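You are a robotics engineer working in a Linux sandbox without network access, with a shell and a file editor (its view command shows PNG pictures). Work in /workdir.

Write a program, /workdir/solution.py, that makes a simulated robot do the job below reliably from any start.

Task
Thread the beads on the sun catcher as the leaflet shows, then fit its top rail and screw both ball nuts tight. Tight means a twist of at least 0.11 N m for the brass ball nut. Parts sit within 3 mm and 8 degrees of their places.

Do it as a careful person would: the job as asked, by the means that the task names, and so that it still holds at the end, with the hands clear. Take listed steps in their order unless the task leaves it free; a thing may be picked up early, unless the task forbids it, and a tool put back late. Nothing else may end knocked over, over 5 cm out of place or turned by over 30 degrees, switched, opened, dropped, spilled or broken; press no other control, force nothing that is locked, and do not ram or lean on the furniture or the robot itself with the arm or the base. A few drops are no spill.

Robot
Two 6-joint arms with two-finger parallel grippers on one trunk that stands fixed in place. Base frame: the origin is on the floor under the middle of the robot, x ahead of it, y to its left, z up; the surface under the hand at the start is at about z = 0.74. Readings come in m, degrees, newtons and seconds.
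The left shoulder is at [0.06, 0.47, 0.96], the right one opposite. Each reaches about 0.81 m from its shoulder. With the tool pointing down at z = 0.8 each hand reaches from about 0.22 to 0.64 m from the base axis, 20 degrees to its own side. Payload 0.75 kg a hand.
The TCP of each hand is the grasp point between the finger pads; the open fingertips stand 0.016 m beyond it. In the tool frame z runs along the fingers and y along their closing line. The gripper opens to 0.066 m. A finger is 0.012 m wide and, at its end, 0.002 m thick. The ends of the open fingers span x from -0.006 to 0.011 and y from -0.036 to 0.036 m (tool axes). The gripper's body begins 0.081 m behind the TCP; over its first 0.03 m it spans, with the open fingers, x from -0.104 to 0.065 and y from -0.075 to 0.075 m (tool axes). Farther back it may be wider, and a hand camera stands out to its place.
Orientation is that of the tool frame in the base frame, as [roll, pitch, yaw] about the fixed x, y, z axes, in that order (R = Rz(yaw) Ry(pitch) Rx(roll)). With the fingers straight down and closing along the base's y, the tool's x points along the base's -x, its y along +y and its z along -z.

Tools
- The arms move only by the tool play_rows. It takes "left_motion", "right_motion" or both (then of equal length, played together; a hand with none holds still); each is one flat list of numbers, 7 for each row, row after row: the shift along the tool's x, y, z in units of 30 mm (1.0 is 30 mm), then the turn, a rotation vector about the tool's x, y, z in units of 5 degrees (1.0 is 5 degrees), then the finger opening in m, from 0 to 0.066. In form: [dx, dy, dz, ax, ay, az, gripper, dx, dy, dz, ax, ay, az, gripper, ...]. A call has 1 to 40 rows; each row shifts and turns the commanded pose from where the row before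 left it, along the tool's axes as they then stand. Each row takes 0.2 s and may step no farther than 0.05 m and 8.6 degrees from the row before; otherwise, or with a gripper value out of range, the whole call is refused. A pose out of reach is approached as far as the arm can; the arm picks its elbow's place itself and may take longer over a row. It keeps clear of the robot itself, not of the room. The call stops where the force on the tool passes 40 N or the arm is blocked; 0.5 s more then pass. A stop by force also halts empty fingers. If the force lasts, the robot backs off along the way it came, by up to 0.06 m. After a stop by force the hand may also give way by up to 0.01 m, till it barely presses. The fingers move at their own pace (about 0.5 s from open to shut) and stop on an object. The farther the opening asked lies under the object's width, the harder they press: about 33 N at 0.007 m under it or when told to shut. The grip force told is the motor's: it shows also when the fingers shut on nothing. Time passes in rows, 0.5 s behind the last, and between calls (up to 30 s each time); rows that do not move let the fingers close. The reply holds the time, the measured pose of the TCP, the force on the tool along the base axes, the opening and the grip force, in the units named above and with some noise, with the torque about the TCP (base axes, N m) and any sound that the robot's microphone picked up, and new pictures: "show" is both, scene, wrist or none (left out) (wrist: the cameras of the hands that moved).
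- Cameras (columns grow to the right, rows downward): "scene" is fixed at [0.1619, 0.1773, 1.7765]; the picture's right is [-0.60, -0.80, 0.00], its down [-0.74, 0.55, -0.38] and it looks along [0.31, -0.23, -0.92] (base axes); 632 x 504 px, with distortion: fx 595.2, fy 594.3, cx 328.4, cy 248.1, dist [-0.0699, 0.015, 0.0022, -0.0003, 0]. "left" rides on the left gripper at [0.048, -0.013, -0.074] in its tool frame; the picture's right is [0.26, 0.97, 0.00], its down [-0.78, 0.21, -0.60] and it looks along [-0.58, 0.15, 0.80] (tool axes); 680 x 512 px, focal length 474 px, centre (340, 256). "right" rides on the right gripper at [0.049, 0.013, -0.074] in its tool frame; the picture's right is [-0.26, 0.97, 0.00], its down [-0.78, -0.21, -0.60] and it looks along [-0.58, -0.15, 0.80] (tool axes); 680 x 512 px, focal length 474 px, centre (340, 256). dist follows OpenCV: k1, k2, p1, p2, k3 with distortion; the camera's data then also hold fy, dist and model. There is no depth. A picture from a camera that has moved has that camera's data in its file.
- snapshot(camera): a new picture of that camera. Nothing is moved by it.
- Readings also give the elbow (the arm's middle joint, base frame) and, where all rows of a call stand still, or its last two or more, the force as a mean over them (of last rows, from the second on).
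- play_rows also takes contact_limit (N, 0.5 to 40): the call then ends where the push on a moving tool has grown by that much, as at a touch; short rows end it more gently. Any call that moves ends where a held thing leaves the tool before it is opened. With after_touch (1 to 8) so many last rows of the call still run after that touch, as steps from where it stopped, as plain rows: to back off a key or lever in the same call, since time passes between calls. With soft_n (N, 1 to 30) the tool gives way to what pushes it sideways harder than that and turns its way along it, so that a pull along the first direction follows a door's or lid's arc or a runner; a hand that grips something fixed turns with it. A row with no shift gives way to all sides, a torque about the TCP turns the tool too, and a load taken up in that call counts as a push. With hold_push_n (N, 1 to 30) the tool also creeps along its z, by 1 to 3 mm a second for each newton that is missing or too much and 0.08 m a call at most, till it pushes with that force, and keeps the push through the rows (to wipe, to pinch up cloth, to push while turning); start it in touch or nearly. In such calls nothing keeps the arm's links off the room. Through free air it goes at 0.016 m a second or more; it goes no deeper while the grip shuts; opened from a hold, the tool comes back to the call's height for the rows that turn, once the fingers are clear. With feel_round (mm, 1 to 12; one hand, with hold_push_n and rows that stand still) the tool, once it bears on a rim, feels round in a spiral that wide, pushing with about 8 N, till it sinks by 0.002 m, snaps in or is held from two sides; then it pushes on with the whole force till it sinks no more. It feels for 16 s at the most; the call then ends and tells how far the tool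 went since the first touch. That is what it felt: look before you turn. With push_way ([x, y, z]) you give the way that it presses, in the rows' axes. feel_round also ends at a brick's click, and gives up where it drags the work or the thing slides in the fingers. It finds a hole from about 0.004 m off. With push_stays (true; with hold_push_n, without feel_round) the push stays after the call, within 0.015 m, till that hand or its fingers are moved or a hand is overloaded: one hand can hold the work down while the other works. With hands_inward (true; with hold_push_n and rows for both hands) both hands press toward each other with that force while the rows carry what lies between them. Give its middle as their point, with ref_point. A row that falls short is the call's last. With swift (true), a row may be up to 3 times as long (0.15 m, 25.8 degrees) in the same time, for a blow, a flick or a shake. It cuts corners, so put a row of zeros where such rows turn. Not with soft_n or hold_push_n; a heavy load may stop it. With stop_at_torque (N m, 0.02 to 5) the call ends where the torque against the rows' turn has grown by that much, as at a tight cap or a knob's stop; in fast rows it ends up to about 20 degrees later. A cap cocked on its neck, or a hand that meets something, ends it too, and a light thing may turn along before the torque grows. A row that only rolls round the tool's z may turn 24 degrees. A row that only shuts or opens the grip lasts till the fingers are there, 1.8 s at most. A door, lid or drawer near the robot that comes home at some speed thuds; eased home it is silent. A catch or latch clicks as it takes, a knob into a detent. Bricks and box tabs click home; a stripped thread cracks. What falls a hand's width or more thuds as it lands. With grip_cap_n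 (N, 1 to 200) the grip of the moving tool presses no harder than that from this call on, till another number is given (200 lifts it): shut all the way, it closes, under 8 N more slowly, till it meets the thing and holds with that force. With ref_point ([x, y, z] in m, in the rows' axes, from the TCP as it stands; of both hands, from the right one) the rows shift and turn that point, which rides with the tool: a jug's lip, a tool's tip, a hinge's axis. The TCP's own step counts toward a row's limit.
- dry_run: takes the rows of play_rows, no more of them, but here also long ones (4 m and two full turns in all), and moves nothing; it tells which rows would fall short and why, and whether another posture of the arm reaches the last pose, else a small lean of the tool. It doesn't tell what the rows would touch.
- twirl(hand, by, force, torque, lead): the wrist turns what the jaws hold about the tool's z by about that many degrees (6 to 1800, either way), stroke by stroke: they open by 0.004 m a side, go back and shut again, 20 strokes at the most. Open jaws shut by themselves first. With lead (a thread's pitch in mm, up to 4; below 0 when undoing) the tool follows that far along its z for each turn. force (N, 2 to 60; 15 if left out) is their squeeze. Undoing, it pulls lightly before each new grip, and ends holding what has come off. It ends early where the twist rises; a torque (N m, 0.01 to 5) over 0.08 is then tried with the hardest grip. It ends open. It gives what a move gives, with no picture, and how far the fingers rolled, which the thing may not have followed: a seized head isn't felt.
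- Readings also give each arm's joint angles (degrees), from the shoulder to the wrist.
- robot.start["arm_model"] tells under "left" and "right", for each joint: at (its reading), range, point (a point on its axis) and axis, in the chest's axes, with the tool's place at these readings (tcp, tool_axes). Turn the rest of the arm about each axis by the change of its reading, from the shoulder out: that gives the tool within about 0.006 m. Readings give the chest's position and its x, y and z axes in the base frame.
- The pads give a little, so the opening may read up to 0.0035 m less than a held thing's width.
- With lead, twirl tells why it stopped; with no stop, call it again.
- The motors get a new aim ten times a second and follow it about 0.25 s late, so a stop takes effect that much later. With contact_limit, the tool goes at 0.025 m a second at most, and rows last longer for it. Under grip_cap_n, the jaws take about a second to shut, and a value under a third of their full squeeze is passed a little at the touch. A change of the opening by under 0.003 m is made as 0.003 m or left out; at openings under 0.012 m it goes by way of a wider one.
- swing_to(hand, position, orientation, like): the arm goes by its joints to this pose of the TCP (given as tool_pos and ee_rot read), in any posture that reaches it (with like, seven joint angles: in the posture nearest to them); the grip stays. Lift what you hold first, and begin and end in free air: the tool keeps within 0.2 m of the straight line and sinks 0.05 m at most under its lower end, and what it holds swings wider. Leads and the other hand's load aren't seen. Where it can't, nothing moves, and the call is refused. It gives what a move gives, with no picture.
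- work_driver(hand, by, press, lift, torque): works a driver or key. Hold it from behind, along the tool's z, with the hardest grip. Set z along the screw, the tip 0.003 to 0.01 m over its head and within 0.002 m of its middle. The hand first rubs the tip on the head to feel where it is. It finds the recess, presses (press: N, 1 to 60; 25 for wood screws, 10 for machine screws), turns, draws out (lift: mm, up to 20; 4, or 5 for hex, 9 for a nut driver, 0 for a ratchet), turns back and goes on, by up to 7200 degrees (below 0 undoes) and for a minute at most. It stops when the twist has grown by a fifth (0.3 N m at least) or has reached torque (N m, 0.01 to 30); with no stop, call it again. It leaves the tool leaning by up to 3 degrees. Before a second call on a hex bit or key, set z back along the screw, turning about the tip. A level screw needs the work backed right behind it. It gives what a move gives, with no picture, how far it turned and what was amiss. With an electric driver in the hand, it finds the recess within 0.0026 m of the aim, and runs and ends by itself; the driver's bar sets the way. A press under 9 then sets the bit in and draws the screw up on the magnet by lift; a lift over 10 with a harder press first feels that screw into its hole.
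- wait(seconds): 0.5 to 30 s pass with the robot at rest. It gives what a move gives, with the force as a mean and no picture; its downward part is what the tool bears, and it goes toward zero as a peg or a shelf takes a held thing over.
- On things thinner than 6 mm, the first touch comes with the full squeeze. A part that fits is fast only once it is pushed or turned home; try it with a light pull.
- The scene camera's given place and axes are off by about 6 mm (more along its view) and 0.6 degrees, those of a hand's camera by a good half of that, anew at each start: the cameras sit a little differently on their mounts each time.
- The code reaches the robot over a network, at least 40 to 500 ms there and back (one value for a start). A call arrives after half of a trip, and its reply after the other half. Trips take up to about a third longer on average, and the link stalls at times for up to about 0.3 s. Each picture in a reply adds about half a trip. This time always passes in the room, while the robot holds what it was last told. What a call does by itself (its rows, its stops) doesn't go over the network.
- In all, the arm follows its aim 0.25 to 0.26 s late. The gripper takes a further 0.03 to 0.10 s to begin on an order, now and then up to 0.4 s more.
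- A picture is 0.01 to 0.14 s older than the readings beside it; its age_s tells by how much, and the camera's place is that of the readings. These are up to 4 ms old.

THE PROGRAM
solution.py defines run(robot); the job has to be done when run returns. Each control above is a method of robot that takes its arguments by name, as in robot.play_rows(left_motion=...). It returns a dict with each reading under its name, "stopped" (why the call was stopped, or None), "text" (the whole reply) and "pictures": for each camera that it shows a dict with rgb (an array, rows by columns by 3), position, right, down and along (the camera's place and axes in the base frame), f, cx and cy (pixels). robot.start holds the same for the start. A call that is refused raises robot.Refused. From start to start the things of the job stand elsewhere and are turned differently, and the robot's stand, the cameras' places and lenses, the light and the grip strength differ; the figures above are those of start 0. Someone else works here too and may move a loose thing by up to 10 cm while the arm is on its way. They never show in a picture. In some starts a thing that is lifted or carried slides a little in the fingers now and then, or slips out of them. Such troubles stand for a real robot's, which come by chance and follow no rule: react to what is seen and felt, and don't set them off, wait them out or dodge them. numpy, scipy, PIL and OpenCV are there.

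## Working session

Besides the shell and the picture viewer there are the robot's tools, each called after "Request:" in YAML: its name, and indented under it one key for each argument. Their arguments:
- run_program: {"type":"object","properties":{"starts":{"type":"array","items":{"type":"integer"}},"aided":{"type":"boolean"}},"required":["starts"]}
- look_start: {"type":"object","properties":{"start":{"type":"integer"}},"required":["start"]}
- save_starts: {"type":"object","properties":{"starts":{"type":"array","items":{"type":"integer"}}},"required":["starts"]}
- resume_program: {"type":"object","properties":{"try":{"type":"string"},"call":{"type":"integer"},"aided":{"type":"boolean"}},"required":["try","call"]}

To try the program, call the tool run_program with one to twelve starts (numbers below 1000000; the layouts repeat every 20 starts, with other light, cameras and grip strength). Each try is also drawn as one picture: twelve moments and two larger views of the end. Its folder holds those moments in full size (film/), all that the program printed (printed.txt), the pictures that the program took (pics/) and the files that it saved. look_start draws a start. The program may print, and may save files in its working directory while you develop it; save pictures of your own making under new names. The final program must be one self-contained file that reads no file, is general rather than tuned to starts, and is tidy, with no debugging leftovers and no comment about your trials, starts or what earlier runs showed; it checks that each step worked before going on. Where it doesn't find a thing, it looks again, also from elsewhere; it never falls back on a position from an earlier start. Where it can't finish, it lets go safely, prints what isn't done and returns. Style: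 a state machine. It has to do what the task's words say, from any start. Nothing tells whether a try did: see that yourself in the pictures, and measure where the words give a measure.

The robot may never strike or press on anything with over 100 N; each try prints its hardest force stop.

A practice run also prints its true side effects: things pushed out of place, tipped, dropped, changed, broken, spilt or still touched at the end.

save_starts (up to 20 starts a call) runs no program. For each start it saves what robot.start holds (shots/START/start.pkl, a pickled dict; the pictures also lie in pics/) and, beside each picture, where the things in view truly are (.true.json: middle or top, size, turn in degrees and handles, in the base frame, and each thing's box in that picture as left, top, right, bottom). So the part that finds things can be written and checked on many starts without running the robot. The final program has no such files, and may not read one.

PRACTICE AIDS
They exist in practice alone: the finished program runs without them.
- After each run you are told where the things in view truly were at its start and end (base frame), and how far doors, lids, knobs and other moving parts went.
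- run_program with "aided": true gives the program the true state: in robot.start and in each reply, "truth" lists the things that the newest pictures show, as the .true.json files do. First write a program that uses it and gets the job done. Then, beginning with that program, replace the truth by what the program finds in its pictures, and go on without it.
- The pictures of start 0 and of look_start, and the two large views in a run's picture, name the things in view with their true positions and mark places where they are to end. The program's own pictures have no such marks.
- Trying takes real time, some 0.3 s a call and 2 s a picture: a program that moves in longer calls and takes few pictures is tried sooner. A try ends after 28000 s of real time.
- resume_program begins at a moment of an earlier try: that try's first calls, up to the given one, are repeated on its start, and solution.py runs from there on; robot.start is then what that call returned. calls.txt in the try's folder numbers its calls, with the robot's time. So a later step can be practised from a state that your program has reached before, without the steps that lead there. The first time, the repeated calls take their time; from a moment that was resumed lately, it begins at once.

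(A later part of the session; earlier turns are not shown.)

```bash
cd /workdir; cat src/a_geometry.py src/b_shapes.py src/c_vision.py
```

```text
"""Assembles the bead sun catcher: beads, top rail and both ball nuts.

Both arms first calibrate themselves on the sun catcher's frame. From then on
every part is located by fitting its outline to the hand cameras' pictures, on
the table and again in the fingers. A state machine (class Job) does the steps
of the leaflet in order and checks each one before it goes on.

Lengths are in metres unless marked MM, angles in degrees.
"""
from collections import namedtuple
from functools import lru_cache

import cv2
import numpy as np
from scipy.spatial import ConvexHull
from scipy.spatial.distance import cdist
from scipy.spatial.transform import Rotation

MM = 1e-3
UP = np.array([0.0, 0.0, 1.0])
TABLE = 0.74
FELT = TABLE + 5 * MM

# The leaflet's layers from the bottom up, as colours on the three rods.
PATTERN = (("blue", "green", "blue"),
           ("green", "yellow", "green"),
           ("yellow", "orange", "yellow"),
           ("red", "blue", "red"),
           ("purple", "red", "purple"))


class Trouble(Exception):
    """A step did not work as expected."""


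# ---------------------------------------------------------------- geometry

def turn_y(angle):
    c, s = np.cos(np.radians(angle)), np.sin(np.radians(angle))
    return np.array([[c, 0, s], [0, 1, 0], [-s, 0, c]])


def turn_z(angle):
    c, s = np.cos(np.radians(angle)), np.sin(np.radians(angle))
    return np.array([[c, -s, 0], [s, c, 0], [0, 0, 1]])


def turn(vector):
    return cv2.Rodrigues(np.radians(np.asarray(vector, float)))[0]


def turn_of(matrix):
    return Rotation.from_matrix(matrix).as_rotvec(degrees=True)


def unit(vector):
    return vector / max(np.linalg.norm(vector), 1e-12)


def length(vector):
    return np.linalg.norm(vector, axis=-1)


def angle_between(a, b):
    return np.degrees(np.arccos(np.clip(unit(a) @ unit(b), -1, 1)))


def heading(vector):
    return np.degrees(np.arctan2(vector[1], vector[0]))


def wrap(angle, period=360):
    return (angle + period / 2) % period - period / 2


def swing(a, b):
    """The least turn that takes direction a to direction b."""
    axis = np.cross(a, b)
    if length(axis) < 1e-9:
        axis = np.cross(a, [0.6, 0.8, 0.0])
    return turn(unit(axis) * angle_between(a, b))


def pointing(azimuth, tilt=0.0):
    """Tool axes with the fingers down, then raised by tilt toward azimuth."""
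    return turn_z(azimuth) @ turn_y(-tilt) @ np.diag([-1.0, 1.0, -1.0])


class Pose(namedtuple("Pose", "p R")):
    """A place p and axes R (as columns)."""

    def out(self, points):
        return np.asarray(points) @ self.R.T + self.p

    def into(self, points):
        return (np.asarray(points) - self.p) @ self.R

    def __matmul__(self, other):
        return Pose(self.out(other.p), self.R @ other.R)

    def inverse(self):
        return Pose(-self.p @ self.R, self.R.T)

    def shifted(self, by):
        return Pose(self.p + by, self.R)

    def backed(self, distance):
        return self.shifted(-self.R[:, 2] * distance)

    def nudged(self, step):
        """Turned by step[:3] about its own origin and shifted by step[3:] mm."""
        return Pose(self.p + step[3:] * MM, turn(step[:3]) @ self.R)

    def step_to(self, other):
        return np.r_[turn_of(other.R @ self.R.T), (other.p - self.p) / MM]

    @property
    def axis(self):
        return self.R[:, 2]


def upright(point, yaw=0.0):
    return Pose(np.array(point, float), turn_z(yaw))


def spread(turns, shifts, axes=np.eye(3)):
    """Covariance of a pose step from deviations (degrees, mm) along axes."""
    basis = np.kron(np.eye(2), axes)
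    return basis @ np.diag(np.r_[np.broadcast_to(turns, 3), np.broadcast_to(shifts, 3)] ** 2.0) @ basis.T


class Linkage:
    """Closed-form kinematics of one arm."""

    UPPER = np.array([0.0595, 0.0, 0.3])
    FORE = 0.3
    HAND = 0.1998

    def __init__(self, model, chest):
        self.shoulder = np.array(model["point"][1]) + chest
        self.sense = np.sign(model["axis"][0][2])

    def forward(self, q):
        R = turn_z(self.sense * q[0]) @ turn_y(q[1])
        p = self.shoulder + R @ self.UPPER
        R = R @ turn_y(q[2])
        p = p + R[:, 2] * self.FORE
        R = R @ turn_z(self.sense * q[3]) @ turn_y(q[4]) @ turn_z(self.sense * q[5])
        return Pose(p + R[:, 2] * self.HAND, R)

    def inverse(self, pose):
        """Joint angles for a pose; beyond reach, those of the stretched arm."""
        wrist = pose.p - pose.axis * self.HAND - self.shoulder
        upper = length(self.UPPER)
        crank = np.arctan2(self.UPPER[0], self.UPPER[2])
        cosine = (wrist @ wrist - upper ** 2 - self.FORE ** 2) / (2 * upper * self.FORE)
        bend = np.arccos(np.clip(cosine, -1, 1))
        lean = (np.arctan2(np.hypot(wrist[0], wrist[1]), wrist[2]) - crank
                - np.arctan2(self.FORE * np.sin(bend), upper + self.FORE * np.cos(bend)))
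        waist, lean, elbow = heading(wrist), np.degrees(lean), np.degrees(bend + crank)
        M = (turn_z(waist) @ turn_y(lean + elbow)).T @ pose.R
        return np.array([self.sense * waist, lean, elbow, self.sense * heading(M[:, 2]),
                         angle_between(M[:, 2], UP), self.sense * heading([-M[2, 0], M[2, 1]])])


# ------------------------------------------------------------------ shapes

# A convex piece of a thing. tone: the mix of R, G, B that is higher on it than around it.
# hides: it covers other outlines. trust: its outline counts only above this z.
# facing: it shows only from above (1) or from below (-1). mark: it is flat and lies on another piece.
Solid = namedtuple("Solid", "points tone hides trust facing mark", defaults=(True, -1.0, 0, False))

TONES = {"brass": (0.3, 0.7, -1.25), "walnut": (0.45, -1.1, 0.0), "dark": (-0.4, -0.4, -0.2),
         "blue": (-1.0, 0.0, 1.0), "green": (-1.0, 1.2, -0.2), "purple": (0.2, -1.2, 1.0),
         "red": (1.0, -1.15, 0.0), "orange": (1.0, -0.6, -0.6), "yellow": (0.5, 0.5, -1.2)}


def lathe(profile, x=0.0, count=32):
    """Points of a body turned about z from (radius, z) pairs in mm."""
    a = np.arange(count) * 2 * np.pi / count
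    return np.vstack([np.c_[x + r * np.cos(a), r * np.sin(a), np.full(count, z)] for r, z in profile]) * MM


def slab(size, middle_z, rounding):
    """Points of a box with rounded edges, from measures in mm."""
    a, e = np.meshgrid(*[np.linspace(0, np.pi / 2, 4)] * 2)
    corner = np.c_[(np.cos(e) * np.cos(a)).ravel(), (np.cos(e) * np.sin(a)).ravel(), np.sin(e).ravel()]
    corner = corner * rounding + np.array(size) / 2 - rounding
    signs = [(x, y, z) for x in (1, -1) for y in (1, -1) for z in (1, -1)]
    return (np.vstack([corner * s for s in signs]) + [0, 0, middle_z]) * MM


# The frame, in mm from the middle of its underside; x runs along its row of rods.
BASE = (220, 70, 22)
RODS, ROD_TOP = (-40, 0, 40), 132.2
POSTS, SHOULDER, STUD_TOP = (-88, 88), 124.7, 143.3
FRAME = ([Solid(slab(BASE, 11, 3.6), TONES["walnut"], False, 8 * MM)]
         + [Solid(lathe([(1.74, 22), (1.74, ROD_TOP - 2.2), (1.06, ROD_TOP)], x, 16), TONES["brass"]) for x in RODS]
         + [Solid(lathe([(5.16, 22), (5.16, SHOULDER)], x), TONES["brass"]) for x in POSTS]
         + [Solid(lathe([(2.8, SHOULDER), (2.8, STUD_TOP - 1.45), (1.73, STUD_TOP)], x), TONES["brass"])
            for x in POSTS])


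def finger_shape(opening, back=-14.0):
    """Both fingers in the tool's axes, from their tips to z = back (mm)."""
    tip = np.array([[x, y, 15.8] for x in (-1.34, 8.65) for y in (-0.06, 1.52)])
    root = np.array([[x, y, -14.0] for x in (-11.0, 14.2) for y in (2.4, 15.9)])
    root = tip + (root - tip) * (15.8 - back) / 29.8
    points = np.vstack([tip, root]) * MM + [0, opening / 2, 0]
    return [Solid(points * [1, side, 1], TONES["dark"], True, -8 * MM) for side in (1, -1)]


def opening_mark(radius, z, tone, x=0.0):
    """The dark mouth of a hole; it faces up if z is positive."""
    tone = -0.5 * np.array(tone) + 0.7 * np.array(TONES["dark"])
    return Solid(lathe([(radius, z)], x, 24), tuple(tone), False, facing=np.sign(z), mark=True)


def bead_shape(colour, profile):
    """A bead about its middle, from the profile of its upper half. A bicone's far half only mirrors the floor."""
    halves = [lathe([(r, side * z) for r, z in profile], count=48) for side in (1, -1)]
    body = ([Solid(half, TONES[colour], False, facing=side) for half, side in zip(halves, (1, -1))]
            if profile is BICONE else [Solid(np.vstack(halves), TONES[colour])])
    return body + [opening_mark(2.56, z, TONES[colour]) for z in (9.1, -9.1)]


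def arc(radius, height, low, high, middle=0.0):
    """A profile along an ellipse about z = middle."""
    angles = np.linspace(np.arcsin((low - middle) / height), np.arcsin((high - middle) / height), 12)
    return [(radius * np.cos(a), middle + height * np.sin(a)) for a in angles]


# The loose parts about their middles. Beads and nuts have z along their holes, the rail has x along its length.
BALL = arc(10.55, 11.3, 0, 9.9)
BICONE = [(11.35, -0.4), (11.35, 0.4), (5.1, 9.9)]
BARREL = [(9.13 - 1.83 * (z / 9.9) ** 2, z) for z in np.linspace(0, 9.9, 6)]
RAIL = (204, 22, 10)
SHAPES = {"blue": bead_shape("blue", BALL), "yellow": bead_shape("yellow", BALL),
          "orange": bead_shape("orange", arc(12.63, 11.04, 0, 9.9)), "red": bead_shape("red", BARREL),
          "green": bead_shape("green", BICONE), "purple": bead_shape("purple", BICONE),
          "nut": [Solid(lathe(arc(9.1, 9.11, -2, 12.6, 3.5), count=48), TONES["brass"]),
                  Solid(lathe([(7.6, -12.65), (8.2, -12.05), (8.2, 0)], count=48), TONES["brass"]),
                  opening_mark(3.14, -12.15, TONES["brass"])],
          "rail": [Solid(slab(RAIL, 0, 1.5), TONES["walnut"], True, -3 * MM)]
          + [opening_mark(3.47 if x in POSTS else 2.76, 5, (0, 0, 0), x) for x in POSTS + RODS]}


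# ------------------------------------------------------------------ vision

class View:
    """One picture of a hand camera, with the camera's and the tool's pose."""

    def __init__(self, arm, picture):
        self.arm, self.joints, self.opening = arm, arm.joints, arm.opening
        self.rgb = np.ascontiguousarray(picture["rgb"])
        self.image = self.rgb.astype(np.float32)
        self.size = np.array(self.rgb.shape[1::-1])
        self.focal = picture["f"]
        self.centre = np.array([picture["cx"], picture["cy"]]) - 0.5
        self.locate()
        self.blocked = np.zeros(self.rgb.shape[:2], np.uint8)
        for finger in finger_shape(self.opening, -52):
            self.block(self.tool.out(finger.points))
        for side in (1, -1):
            knuckle = slab((50, 50, 20), -52, 0) + [-2 * MM, side * (self.opening / 2 + 31 * MM), 0]
            self.block(self.tool.out(knuckle))

    def locate(self):
        """Takes the poses from the arm's calibration as it now stands."""
        self.tool = self.arm.tool_at(self.joints)
        self.camera = self.tool @ self.arm.mount()

    def block(self, points, margin=2):
        """Marks the picture of a convex body as hidden."""
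        hull = cv2.convexHull(np.clip(self.project(points), -5000, 5000).astype(np.float32)).round().astype(np.int32)
        cv2.fillConvexPoly(self.blocked, hull, 1)
        cv2.polylines(self.blocked, [hull], True, 1, 2 * margin + 1)

    def project(self, points):
        local = self.camera.into(points)
        return local[..., :2] / np.maximum(local[..., 2:], 2 * MM) * self.focal + self.centre

    def ray(self, pixel):
        return unit(self.camera.R @ np.r_[(np.asarray(pixel) - self.centre) / self.focal, 1.0])

    def on_level(self, pixel, z):
        ray = self.ray(pixel)
        return self.camera.p + ray * (z - self.camera.p[2]) / min(ray[2], -1e-3)

    def sample(self, layer, pixels):
        """A layer's values at an array of pixels."""
        shape = pixels.shape[:-1]
        grid = pixels.reshape(-1, shape[-1], 2).astype(np.float32)
        values = cv2.remap(layer, grid, None, cv2.INTER_LINEAR, borderMode=cv2.BORDER_REPLICATE)
        return values.reshape(shape + layer.shape[2:])

    def table_colour(self):
        """The colour that the table's wood has in this picture."""
        colours = self.image[::6, ::6][self.blocked[::6, ::6] == 0]
        r, g, b = colours.T
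        wood = colours[(g > 0.78 * r) & (g < r) & (b > 0.65 * g) & (b < 0.92 * g) & (g > 100)]
        return np.median(wood, axis=0) if len(wood) > 100 else np.array([205.0, 180.0, 145.0])

    def shows(self, pixels):
        """Which pixels lie in the picture and aren't hidden."""
        inside = np.all((pixels > 2) & (pixels < self.size - 3), axis=-1)
        at = np.clip(pixels.round(), 0, self.size - 1).astype(int)
        return inside & (self.blocked[at[..., 1], at[..., 0]] == 0)


Outline = namedtuple("Outline", "points pixels normals piece")
Fit = namedtuple("Fit", "pose info found expected")


def outline_of(view, shape, pose, gap):
    """Samples, gap pixels apart, of the edges that a shape should show in a view."""
    eye = pose.into(view.camera.p)
    parts, hulls = [], {}
    for index, solid in enumerate(shape):
        if solid.facing and unit(eye - solid.points.mean(axis=0))[2] * solid.facing < (0.25 if solid.mark else -0.2):
            continue
        points = solid.points
        depth = view.camera.into(pose.out(points))[:, 2]
        if depth.max() < 20 * MM:
            continue
        if depth.min() < 10 * MM:
            near, far = depth < 10 * MM, np.argmax(depth)
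            share = (10 * MM - depth[near]) / (depth[far] - depth[near])
            points = points.copy()
            points[near] += (points[far] - points[near]) * share[:, None]
            depth = np.maximum(depth, 10 * MM)
        pixels = view.project(pose.out(points))
        corners = cv2.convexHull(pixels.astype(np.float32), returnPoints=False)[:, 0]
        following = np.roll(corners, -1)
        sides = pixels[following] - pixels[corners]
        spans = np.maximum(length(sides), 1e-9)
        normals = np.c_[sides[:, 1], -sides[:, 0]] / spans[:, None]
        if solid.hides:
            hulls[index] = normals, np.sum(pixels[corners] * normals, axis=1)
        run = np.r_[0, np.cumsum(spans)]
        marks = np.arange(gap / 2, run[-1], gap)
        k = np.searchsorted(run, marks) - 1
        share = (marks - run[k]) / spans[k]
        a, b = corners[k], following[k]
        deep = share * depth[a] / (share * depth[a] + (1 - share) * depth[b])
        spots = points[a] + (points[b] - points[a]) * deep[:, None]
        rows = np.c_[spots, pixels[a] + sides[k] * share[:, None], normals[k], np.full(len(k), index)]
        parts.append(rows[spots[:, 2] > solid.trust])
    rows = np.vstack(parts) if parts else np.zeros((0, 8))
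    rows = rows[view.shows(rows[:, 3:5])]
    flat = np.array([solid.mark for solid in shape])
    for index, (normals, offsets) in hulls.items():
        outside = np.max(rows[:, 3:5] @ normals.T - offsets, axis=1) > 2.5
        rows = rows[outside | (rows[:, 7] == index) | flat[rows[:, 7].astype(int)]]
    return Outline(rows[:, :3], rows[:, 3:5], rows[:, 5:7], rows[:, 7].astype(int))


def find_edges(view, shape, outline, reach):
    """The best edge within reach pixels of each sample, and its weight."""
    steps = np.arange(-reach - 3, reach + 3.01, 0.5)
    along = outline.normals[:, ::-1] * [-1, 1]
    line = outline.pixels[:, None] + outline.normals[:, None] * steps[:, None]
    colours = sum(view.sample(view.image, line + along[:, None] * side) for side in (-1.2, 0, 1.2)) / 3
    tones = np.array([solid.tone for solid in shape])[outline.piece]
    kernel = np.array([[0.35, 0.8, 1, 0.7, 0, -0.7, -1, -0.8, -0.35]]) / 2.85
    fall = cv2.filter2D(np.einsum("nsc,nc->ns", colours, tones), -1, kernel)[:, 5:-5]
    steps = steps[5:-5]
    best = np.argmax(fall[:, 1:-1] * np.exp(-0.5 * (steps[1:-1] / reach) ** 2), axis=1) + 1
    before, peak, after = (fall[np.arange(len(best)), best + k] for k in (-1, 0, 1))
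    offset = steps[best] + 0.25 * np.clip((before - after) / np.minimum(before - 2 * peak + after, -1e-6), -1, 1)
    edges = outline.pixels + outline.normals * offset[:, None]
    good = (peak >= before) & (peak >= after) & (peak > 8) & view.shows(edges)
    return edges, good * np.clip(peak / 30, 0, 1)


def fit_shape(views, shape, prior, covariance, reaches=(10, 6, 4, 2.5, 2.5), start=None, gap=4.0):
    """Fits a shape's pose to the edges in some views, given a prior pose and its covariance.

    found and expected count, per piece, the samples that met an edge and those in view.
    """
    stiffness = np.zeros((7, 7))
    stiffness[:6, :6], stiffness[6, 6] = np.linalg.inv(covariance), 1 / 0.3 ** 2
    step = np.r_[prior.step_to(start) if start else np.zeros(6), 0.0]
    info = np.zeros((7, 7))
    found, expected = np.zeros((2, len(shape)))
    for reach in reaches:
        matches = []
        for view in views:
            outline = outline_of(view, shape, prior.nudged(step[:6]), gap)
            if len(outline.piece):
                matches.append((view, outline, *find_edges(view, shape, outline, reach)))
        for round_ in range(4):
            pose = prior.nudged(step[:6])
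            scale = max(0.7, reach / (1.5 + 1.3 * round_))
            info, pull = np.zeros((7, 7)), np.zeros(7)
            found, expected = np.zeros((2, len(shape)))
            for view, outline, edges, weights in matches:
                points = pose.out(outline.points)
                local = view.camera.into(points)
                miss = np.sum((view.project(points) - edges) * outline.normals, axis=1) + step[6]
                slope = np.c_[outline.normals, -np.sum(outline.normals * local[:, :2], axis=1) / local[:, 2]]
                slope = slope * (view.focal / local[:, 2:]) @ view.camera.R.T
                rates = np.c_[np.radians(np.cross(points - pose.p, slope)), slope * MM, np.ones(len(miss))]
                weight = weights / (1 + (miss / scale) ** 2) ** 2 / (1.5 * scale) ** 2
                info += rates.T @ (rates * weight[:, None])
                pull += rates.T @ (weight * miss)
                found += np.bincount(outline.piece, (weights > 0) & (abs(miss) < 1.3), len(shape))
                expected += np.bincount(outline.piece, minlength=len(shape))
            step -= np.linalg.solve(info + stiffness, pull + stiffness @ step)
    info = info[:6, :6] - np.outer(info[:6, 6], info[6, :6]) / (info[6, 6] + stiffness[6, 6])
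    return Fit(prior.nudged(step[:6]), info, found, expected)


def support(fit, pieces=slice(None), least=12):
    """The share of a fit's visible outline that lies on edges."""
    return fit.found[pieces].sum() / max(fit.expected[pieces].sum(), least)


def level_grid(x_range, y_range, z, cell):
    x, y = np.meshgrid(np.arange(*x_range, cell), np.arange(*y_range, cell), indexing="ij")
    return np.stack([x, y, np.full_like(x, z)], axis=-1)


def box_kernel(size, yaw, cell, extent):
    """A picture of a rectangle of this size, turned by yaw, with soft edges."""
    n = int(extent / cell)
    offsets = level_grid((-n, n + 1), (-n, n + 1), 0.0, 1.0) * cell @ turn_z(yaw)
    depth = np.min(np.array(size) / 2 - abs(offsets[..., :2]), axis=-1)
    return np.clip(depth / cell + 0.5, 0, 1).astype(np.float32)


class Plan:
    """What some views show at one height, as seen from above. Colours are told in shares of the table's."""

    # Lowest and highest hue, least saturation and least brightness.
    PAINTS = {"red": (-14, 13, 0.33, 0.45), "orange": (17, 31, 0.62, 0.62), "gold": (35, 58, 0.52, 0.3),
              "green": (90, 160, 0.25, 0.15), "blue": (200, 245, 0.3, 0.15), "purple": (255, 305, 0.22, 0.15)}

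    def __init__(self, views, z, cell=2 * MM, x_range=(0.14, 0.78), y_range=(-0.66, 0.52)):
        self.cell, self.grid = cell, level_grid(x_range, y_range, z, cell)
        pixels = [view.project(self.grid) for view in views]
        self.shown = np.array([view.shows(at) for view, at in zip(views, pixels)])
        self.seen = self.shown.any(axis=0)
        colours = np.float32([view.sample(cv2.GaussianBlur(view.image, (0, 0), 1.0), at) / view.table_colour()
                              for view, at in zip(views, pixels)])
        self.r, self.g, self.b = np.moveaxis(colours, -1, 0)
        hsv = [cv2.cvtColor(layer * np.float32([0.8, 0.7, 0.55]), cv2.COLOR_RGB2HSV) for layer in colours]
        hue, self.saturation, self.value = np.moveaxis(hsv, -1, 0)
        self.hue = (hue + 30) % 360 - 30

    def share(self, masks):
        """For each cell, the share of the views that show it in which it is masked."""
        return np.float32((masks & self.shown).sum(axis=0) / np.maximum(self.shown.sum(axis=0), 1))

    @property
    def walnut(self):
        r, g, b = self.r, self.g, self.b
        return (g < 0.7) & (r > 1.07 * g) & (r < 1.7 * g) & (b > 0.7 * g) & (r > 0.2)

    def painted(self, paint):
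        low, high, saturation, value = self.PAINTS[paint]
        return self.shown & (self.hue > low) & (self.hue < high) & (self.saturation > saturation) & (self.value > value)

    def density(self, paint):
        """How much of a bead-sized patch around each cell has this paint."""
        return cv2.GaussianBlur(self.share(self.painted(paint)), (0, 0), 6 * MM / self.cell)

    def boxes(self, masks, size, yaws, rim, count=1):
        """The likeliest poses of a rectangle that the masks fill, with none of them in a rim around it."""
        evidence = (2 * self.share(masks) - 1) * self.seen
        extent = length(np.add(size, 2 * rim)) / 2
        scores = []
        for yaw in yaws:
            inner = box_kernel(size, yaw, self.cell, extent)
            band = box_kernel(np.add(size, 2 * rim), yaw, self.cell, extent) - inner
            scores.append(cv2.filter2D(evidence, -1, inner / inner.sum() - 0.6 * band / band.sum(),
                                       borderType=cv2.BORDER_CONSTANT))
        scores, poses = np.array(scores), []
        while len(poses) < count and scores.max() > 0.55:
            k, i, j = np.unravel_index(np.argmax(scores), scores.shape)
            poses.append(upright(self.grid[i, j], yaws[k]))
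            scores[:, length(self.grid - self.grid[i, j]) < 0.06] = 0
        return poses
```

```bash
cd /workdir; cat src/d_arm.py src/e_parts.py
```

```text
# -------------------------------------------------------------------- arms

class Link:
    """The robot and its newest reply."""

    def __init__(self, robot):
        self.robot, self.reply = robot, robot.start

    def call(self, control, **arguments):
        try:
            self.reply = getattr(self.robot, control)(**arguments)
        except self.robot.Refused as refusal:
            raise Trouble(f"{control} was refused: {refusal}") from refusal
        return self.reply


class Arm:
    """One arm, moved and read in true coordinates.

    errors holds what separates the readings from the truth: six joint offsets,
    the shoulder's shift, and the camera's turn and shift on its mount.
    """

    ERROR_SPREAD = np.array([1.0, 0.4, 0.4, 2.5, 2.5, 2.0, 6, 6, 3, 0.5, 0.5, 0.5, 4, 4, 4])
    LOW = np.array([-110, -35, 33, -120, 14, -171])
    HIGH = np.array([110, 68, 150, 120, 121, 171])
    SAG = np.array([0, 0.6, 0.3, 0, 0.1, 0])
    WIDE = 0.066

    def __init__(self, link, side):
        self.link, self.side = link, side
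        start = link.reply
        self.linkage = Linkage(start["arm_model"][side], np.array(start["chest position"]))
        self.errors = np.zeros(15)
        self.command, self.grip, self.offsets = self.reading, self.WIDE, []
        place = self.linkage.shoulder * [1, 0.88, 1] + [0.27, 0, 0.05]
        self.home = Pose(place, pointing(self.bearing(place)))
        picture = start["pictures"][side]
        axes = Rotation.from_matrix(np.c_[picture["right"], picture["down"], picture["along"]]).as_matrix()
        self.given_mount = self.reading.inverse() @ Pose(np.array(picture["position"]), axes)

    def read(self, name):
        return self.link.reply[f"{self.side}_{name}"]

    @property
    def reading(self):
        return Pose(np.array(self.read("tool_pos")), Rotation.from_euler("xyz", self.read("ee_rot"), True).as_matrix())

    @property
    def joints(self):
        return self.linkage.inverse(self.reading)

    @property
    def opening(self):
        return self.read("opening")

    @property
    def tool(self):
        return self.tool_at(self.joints)

    def tool_at(self, joints):
        return self.linkage.forward(joints + self.errors[:6]).shifted(self.errors[6:9] * MM)

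    def joints_for(self, pose):
        return self.linkage.inverse(pose.shifted(-self.errors[6:9] * MM)) - self.errors[:6]

    def mount(self):
        return self.given_mount.nudged(self.errors[9:])

    def ease(self, pose):
        """How many degrees the nearest joint keeps from its limit; below 0 out of reach."""
        q = self.joints_for(pose)
        return min(np.min(q - self.LOW), np.min(self.HIGH - q))

    def bearing(self, point):
        return heading(point - self.linkage.shoulder)

    def aimed_at(self, point, azimuth, tilt, distance):
        """The tool pose from which the camera has a point in the clear part of its picture."""
        axes, mount = pointing(azimuth, tilt), self.mount()
        return Pose(point - axes @ (mount.p + unit(np.array([-0.46, 0, 0.89])) * distance), axes)

    def way(self, a, b, step):
        """Joint angles along the straight way from pose a to pose b."""
        qa, qb = self.joints_for(a), self.joints_for(b)
        twist = turn_of(b.R @ a.R.T)
        by_joints = length(twist) > 25
        angle = max(length(twist), by_joints * np.max(abs(qb - qa)[3:]))
        count = int(np.ceil(max(length(b.p - a.p) / step, angle / min(7.0, 700 * step), 1e-6)))
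        way = []
        for share in np.arange(1, count + 1) / count:
            between = qa + (qb - qa) * share
            axes = self.tool_at(between).R if by_joints else turn(twist * share) @ a.R
            q = self.joints_for(Pose(a.p + (b.p - a.p) * share, axes))
            way.append(q if q[2] > min(qa[2], qb[2], 26) - 1 else between)
        return way

    def rows_to(self, command):
        """Rows from the commanded pose to a new one."""
        twist = turn_of(self.command.R.T @ command.R)
        shift = command.p - self.command.p
        count = int(max(length(shift) / 0.049, length(twist) / 8.5)) + 1
        rows = [[*(shift / count @ self.command.R @ turn(twist * k / count) / 0.03), *(twist / count / 5), self.grip]
                for k in range(count)]
        self.command = command
        return rows

    def still(self, count):
        return [[0.0] * 6 + [self.grip]] * count

    def play(self, rows, **options):
        """Plays rows; returns why they stopped short, or None."""
        for first in range(0, len(rows), 40):
            motion = [float(value) for row in rows[first:first + 40] for value in row]
            reply = self.link.call("play_rows", **{f"{self.side}_motion": motion}, **options)
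            short = any("out of reach" in name for name in reply)
            if reply["stopped"] or short:
                self.command = self.reading
                return reply["stopped"] or "out of reach"
        return None

    def move(self, *poses, step=0.035, rest=1, grip=None, **options):
        """Goes straight from pose to pose, to within some millimetres; returns why it stopped short, or None."""
        self.grip, self.offsets = self.grip if grip is None else grip, []
        here, rows = self.tool_at(self.linkage.inverse(self.command) + self.SAG), []
        for pose in poses:
            for q in self.way(here, pose, step):
                rows += self.rows_to(self.linkage.forward(q - self.SAG))
            here = pose
            rows += self.still(rest if pose is poses[-1] else 1)
        return self.play(rows, **options)

    def go(self, *poses, **options):
        """A move that has to run to its end."""
        stopped = self.move(*poses, **options)
        if stopped:
            raise Trouble(f"the {self.side} arm stopped: {stopped}")

    def shift(self, *ways, step=0.02, rest=0, **options):
        """Shifts the commanded pose without turning it; returns why it stopped short, or None."""
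        rows = []
        for way in ways:
            count = int(length(way) / step) + 1
            for _ in range(count):
                rows += self.rows_to(self.command.shifted(way / count))
            rows += self.still(rest if way is ways[-1] else 1)
        return self.play(rows, **options)

    def hover(self, point, tolerance):
        """Brings the TCP over a point and within 3 mm of its height.

        The joints stick and slip, so small corrections are no use. The arm comes down again
        and again by the same way, each time aimed off by the mean of its offsets so far.
        """
        axes = turn_z(self.bearing(point))
        miss = (self.tool.p - point) @ axes
        for attempt in range(14):
            leeway = tolerance * (1 + attempt / 14)
            if self.offsets and length(miss[:2]) < leeway and abs(miss[2]) < 3 * MM:
                break
            turning = not self.offsets or bool(abs(miss[1]) > 0.7 * leeway)
            if self.offsets:
                offset = np.mean([offset for offset, _ in self.offsets[-4:]], axis=0)
                offset[1] = np.mean([offset[1] for offset, turned in self.offsets if turned][-4:])
            else:
                offset = (self.tool.p - self.command.p) @ axes - [0, 0, 4 * MM]
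            run_up = axes @ [0, 12 * MM * turning, 20 * MM]
            way = ((point - self.command.p) @ axes - offset) * [1, turning, 1]
            stopped = self.shift(axes @ way + run_up, -run_up, step=0.012)
            if stopped:
                raise Trouble(f"the {self.side} arm stopped: {stopped}")
            miss = (self.tool.p - point) @ axes
            self.offsets.append(((self.tool.p - self.command.p) @ axes, turning))
        note("hover", attempt, miss / MM)  # DEV

    def sink(self, z, press=5 * MM):
        """Goes straight down to a height, with the command at most press lower; returns the height that is left."""
        budget = self.tool.p[2] - z + press
        for extra in (1.5 * MM, 1 * MM, 1 * MM, 1 * MM):
            way = min(self.tool.p[2] - z + extra, budget)
            if way < extra + 1 * MM:
                break
            budget -= way
            if self.shift(-UP * way, step=0.006):
                break
        return self.tool.p[2] - z

    def swing_to(self, pose):
        """Goes by the joints; afterwards the commanded pose is known exactly."""
        command = self.linkage.forward(self.joints_for(pose))
        angles = Rotation.from_matrix(command.R).as_euler("xyz", True)
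        reply = self.link.call("swing_to", hand=self.side, position=command.p.tolist(), orientation=angles.tolist())
        self.command = self.reading if reply["stopped"] else command

    def set_grip(self, opening, rest=3, **options):
        self.grip = opening
        return self.play(self.still(rest), **options)

    def look(self):
        """The picture that came with the last move, or else a new one."""
        if self.side not in (self.link.reply.get("pictures") or {}):
            self.play(self.still(1), show="wrist")
        return View(self, self.link.reply["pictures"][self.side])


class Calibration:
    """A Kalman filter over both arms' errors and the frame's place (x, y in mm) and yaw."""

    PER_PICTURE = spread(0.06, 0.2)

    def __init__(self, arms):
        self.arms = arms
        self.place = np.array([450.0, -70.0, 0.0])
        self.reset()

    def reset(self):
        self.covariance = np.diag(np.r_[Arm.ERROR_SPREAD, Arm.ERROR_SPREAD, 200, 200, 30] ** 2)

    def refine(self, finger_views, frame_views):
        """Goes through all pictures once more, now from a nearly right state."""
        errors = np.concatenate([arm.errors / arm.ERROR_SPREAD ** 2 for arm in self.arms])
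        self.reset()
        for view in finger_views:
            self.see_fingers(view)
        for view in frame_views:
            self.see_frame(view, (6, 4, 2.5, 2.5))
        self.shift(-self.covariance[:, :30] @ errors)

    @property
    def frame(self):
        return upright([*self.place[:2] * MM, TABLE], self.place[2])

    def put_frame(self, pose, shift, yaw):
        """Takes the frame to be at a new pose, known to so many mm and degrees."""
        self.place = np.r_[pose.p[:2] / MM, self.place[2] + wrap(heading(pose.R[:, 0]) - self.place[2], 180)]
        self.covariance[30:], self.covariance[:, 30:] = 0, 0
        self.loosen_frame(shift, yaw)

    def loosen_frame(self, shift, yaw):
        self.covariance[30:, 30:] += np.diag(np.square([shift, shift, yaw]))

    def shift(self, change):
        for index, arm in enumerate(self.arms):
            arm.errors = arm.errors + change[15 * index:15 * index + 15]
        self.place = self.place + change[30:]

    def absorb(self, view, shape, pose_of, accept, reaches, start=None):
        """Fits a shape whose pose follows from the state, and updates the state if accept(fit)."""
        def seen():
            return (view.arm.tool_at(view.joints) @ view.arm.mount()).inverse() @ pose_of()

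        view.locate()
        prior = view.camera @ seen()
        rates = np.zeros((6, 33))
        first = 15 * self.arms.index(view.arm)
        for index in [*range(first, first + 15), 30, 31, 32]:
            change = np.eye(33)[index] * 0.01
            self.shift(change)
            rates[:, index] = prior.step_to(view.camera @ seen()) / 0.01
            self.shift(-change)
        covariance = rates @ self.covariance @ rates.T + self.PER_PICTURE
        fit = fit_shape([view], shape, prior, covariance, reaches, start)
        if not accept(fit):
            return None
        stiffness = np.linalg.inv(covariance)
        gain = self.covariance @ rates.T
        self.shift(gain @ stiffness @ prior.step_to(fit.pose))
        self.covariance -= gain @ (stiffness - stiffness @ np.linalg.solve(stiffness + fit.info, stiffness)) @ gain.T
        view.locate()
        return fit

    def see_fingers(self, view):
        """Ties the camera's mount to the fingertips; returns whether they were found."""
        shape = finger_shape(view.opening)
        view.locate()
        view.blocked[:] = 0
        edges = cv2.GaussianBlur(view.image, (0, 0), 2.5) @ np.float32(TONES["dark"])
        outline = outline_of(view, shape, view.tool, 6)
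        shifts = np.array([(x, y, z) for x in range(-12, 13, 2) for y in range(-12, 13, 2) for z in range(-12, 13, 3)])
        shifts = shifts * MM @ view.camera.R.T
        pixels = view.project(view.tool.out(outline.points) + shifts[:, None])
        contrast = view.sample(edges, pixels - 4 * outline.normals) - view.sample(edges, pixels + 4 * outline.normals)
        start = view.tool.shifted(shifts[np.argmax(np.minimum(contrast, 50).sum(axis=1))])
        fit = self.absorb(view, shape, lambda: view.arm.tool_at(view.joints),
                          lambda fit: min(support(fit, 0), support(fit, 1)) > 0.6, (10, 6, 4, 2.5, 2.5), start)
        return fit is not None

    def see_frame(self, view, reaches=(10, 6, 4, 2.5, 2.5), least=50, start=None):
        """Updates the state from the frame's picture; returns whether it was found."""
        def accept(fit):
            return support(fit, slice(1, None), least) > 0.55 and support(fit, least=least) > 0.55

        return self.absorb(view, FRAME, lambda: self.frame, accept, reaches, start) is not None

    def find_frame(self, view, moved):
        """Searches a whole picture for the frame, which has either moved or is where the other arm saw it."""
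        place, covariance = self.place, self.covariance.copy()
        plan = Plan([view], TABLE + BASE[2] * MM, 5 * MM)
        for box in plan.boxes(plan.walnut, np.array(BASE[:2]) * MM, np.arange(-90, 90, 4), 28 * MM, 5):
            start = upright([*box.p[:2], TABLE], place[2] + wrap(heading(box.R[:, 0]) - place[2], 180))
            if moved:
                self.put_frame(start, 30, 8)
            if self.see_frame(view, (24, 16, 12, 8, 6, 4, 2.5, 2.5), 100, start):
                return True
            self.place, self.covariance = place, covariance.copy()
        return False


# ------------------------------------------------------------------- parts

def balls_along(a, b, radius):
    """Balls (x, y, z, radius) that cover a stick from a to b."""
    count = int(length(np.subtract(b, a)) / max(radius, 3 * MM)) + 2
    return np.c_[np.linspace(a, b, count), np.full(count, radius)]


def placed(balls, pose):
    return np.c_[pose.out(balls[:, :3]), balls[:, 3]]


def frame_balls(rods=RODS):
    sticks = ([((-99, y, 11), (99, y, 11), 13) for y in (-24, 0, 24)]
              + [((x, 0, 22), (x, 0, ROD_TOP - 2), 2) for x in rods]
              + [((x, 0, 22), (x, 0, STUD_TOP - 4), 5) for x in POSTS])
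    return np.vstack([balls_along(np.array(a) * MM, np.array(b) * MM, r * MM) for a, b, r in sticks])


class Part:
    """A bead, a nut or the rail."""

    def __init__(self, kind, pose):
        self.kind, self.pose, self.shape = kind, pose, SHAPES[kind]
        self.points = np.vstack([solid.points for solid in self.shape if not solid.mark])
        self.width = 2 * self.points[:, 1].max()

    def __str__(self):
        return self.kind if self.kind in ("nut", "rail") else f"{self.kind} bead"

    @property
    def balls(self):
        if self.kind == "rail":
            return np.vstack([balls_along([-0.097, y, 0], [0.097, y, 0], 5.5 * MM) for y in (-6 * MM, 6 * MM)])
        if self.kind == "nut":
            return np.array([[0, 0, 3.5, 9.1], [0, 0, -6, 9.1]]) * MM
        return np.array([[0, 0, 0, self.width / 2]])

    @property
    def stands(self):
        return angle_between(self.pose.axis, UP) < 20

    def resting(self, point, axes, floor):
        """Its pose over a point when it rests on a floor with these axes."""
        return Pose(np.r_[point[:2], floor - np.min(self.points @ axes[2])], axes)

    def righted(self, pose):
        """The same pose, told with z upward where the part is alike both ways round."""
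        flip = pose.axis[2] < 0 and self.kind != "nut"
        return Pose(pose.p, pose.R * [1, -1, -1]) if flip else pose

    def fit(self, views, prior, covariance, reaches=(12, 7, 4, 2.5, 2.5)):
        """A fit of the part and its merit; a hole counts more, as it tells most about the axis."""
        fit = fit_shape(views, self.shape, prior, covariance, reaches, gap=3.0)
        weights = np.array([1 + solid.mark for solid in self.shape])
        return fit, (1.5 * fit.found - 0.5 * fit.expected) @ weights

    def best_fit(self, view, guesses, covariance):
        return max((self.fit([view], guess, covariance) for guess in guesses), key=lambda fit: fit[1])

    def centre_on_paint(self, view, floor):
        """The middle of the nearest patch of its colour, or None."""
        x, y = self.pose.p[:2]
        plan = Plan([view], floor + 11 * MM, MM, (x - 0.035, x + 0.035), (y - 0.035, y + 0.035))
        density = plan.density("gold" if self.kind in ("nut", "yellow") else self.kind)
        nearness = np.exp(-0.5 * (length(plan.grid - self.pose.p) / 0.02) ** 2)
        best = np.unravel_index(np.argmax(density * nearness), density.shape)
        return plan.grid[best] if density[best] > 0.2 else None

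    def locate(self, view, floor):
        """Finds the part near its last place, however it lies on the floor; returns whether it is there."""
        if self.kind == "rail":
            axes = turn_z(heading(self.pose.R[:, 0]))
            guesses = [self.resting(self.pose.p + axes @ [x * MM, y * MM, 0], axes, floor)
                       for x in (-5, 0, 5) for y in (-4, 0, 4)]
            self.pose = self.best_fit(view, guesses, spread((1, 1, 3), (4, 4, 1)))[0].pose
            return self.track(view, floor)
        middle = self.centre_on_paint(view, floor)
        if middle is None:
            return False
        leans, yaws = ((93,), range(0, 360, 20)) if self.kind == "nut" else ((56, 90, 124), range(0, 180, 30))
        lies = [np.eye(3), turn_y(180), self.pose.R] + [turn_z(yaw) @ turn_y(lean) for lean in leans for yaw in yaws]
        guesses = [self.resting(middle, axes, floor) for axes in lies]
        guesses += [guesses[0].shifted(turn_z(yaw) @ [3 * MM, 0, 0]) for yaw in range(0, 360, 90)]
        self.pose = self.best_fit(view, guesses, spread(10, (4, 4, 1)))[0].pose
        return self.track(view, floor)

    def track(self, view, floor):
        """Refines the pose of a part on the floor; returns whether it is still there."""
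        prior = self.resting(self.pose.p, self.pose.R, floor)
        turns = (0.5, 0.5, 2) if self.kind == "rail" else 6
        fit, _ = self.fit([view], prior, spread(turns, (2, 2, 0.7)), (8, 5, 3, 2.5))
        self.pose = self.righted(fit.pose)
        note("track", str(self), self.pose.p / MM, round(angle_between(self.pose.axis, UP)), fit.found, fit.expected, pose=self.pose, kind=self.kind)  # DEV
        return support(fit, least=60) > 0.4
```

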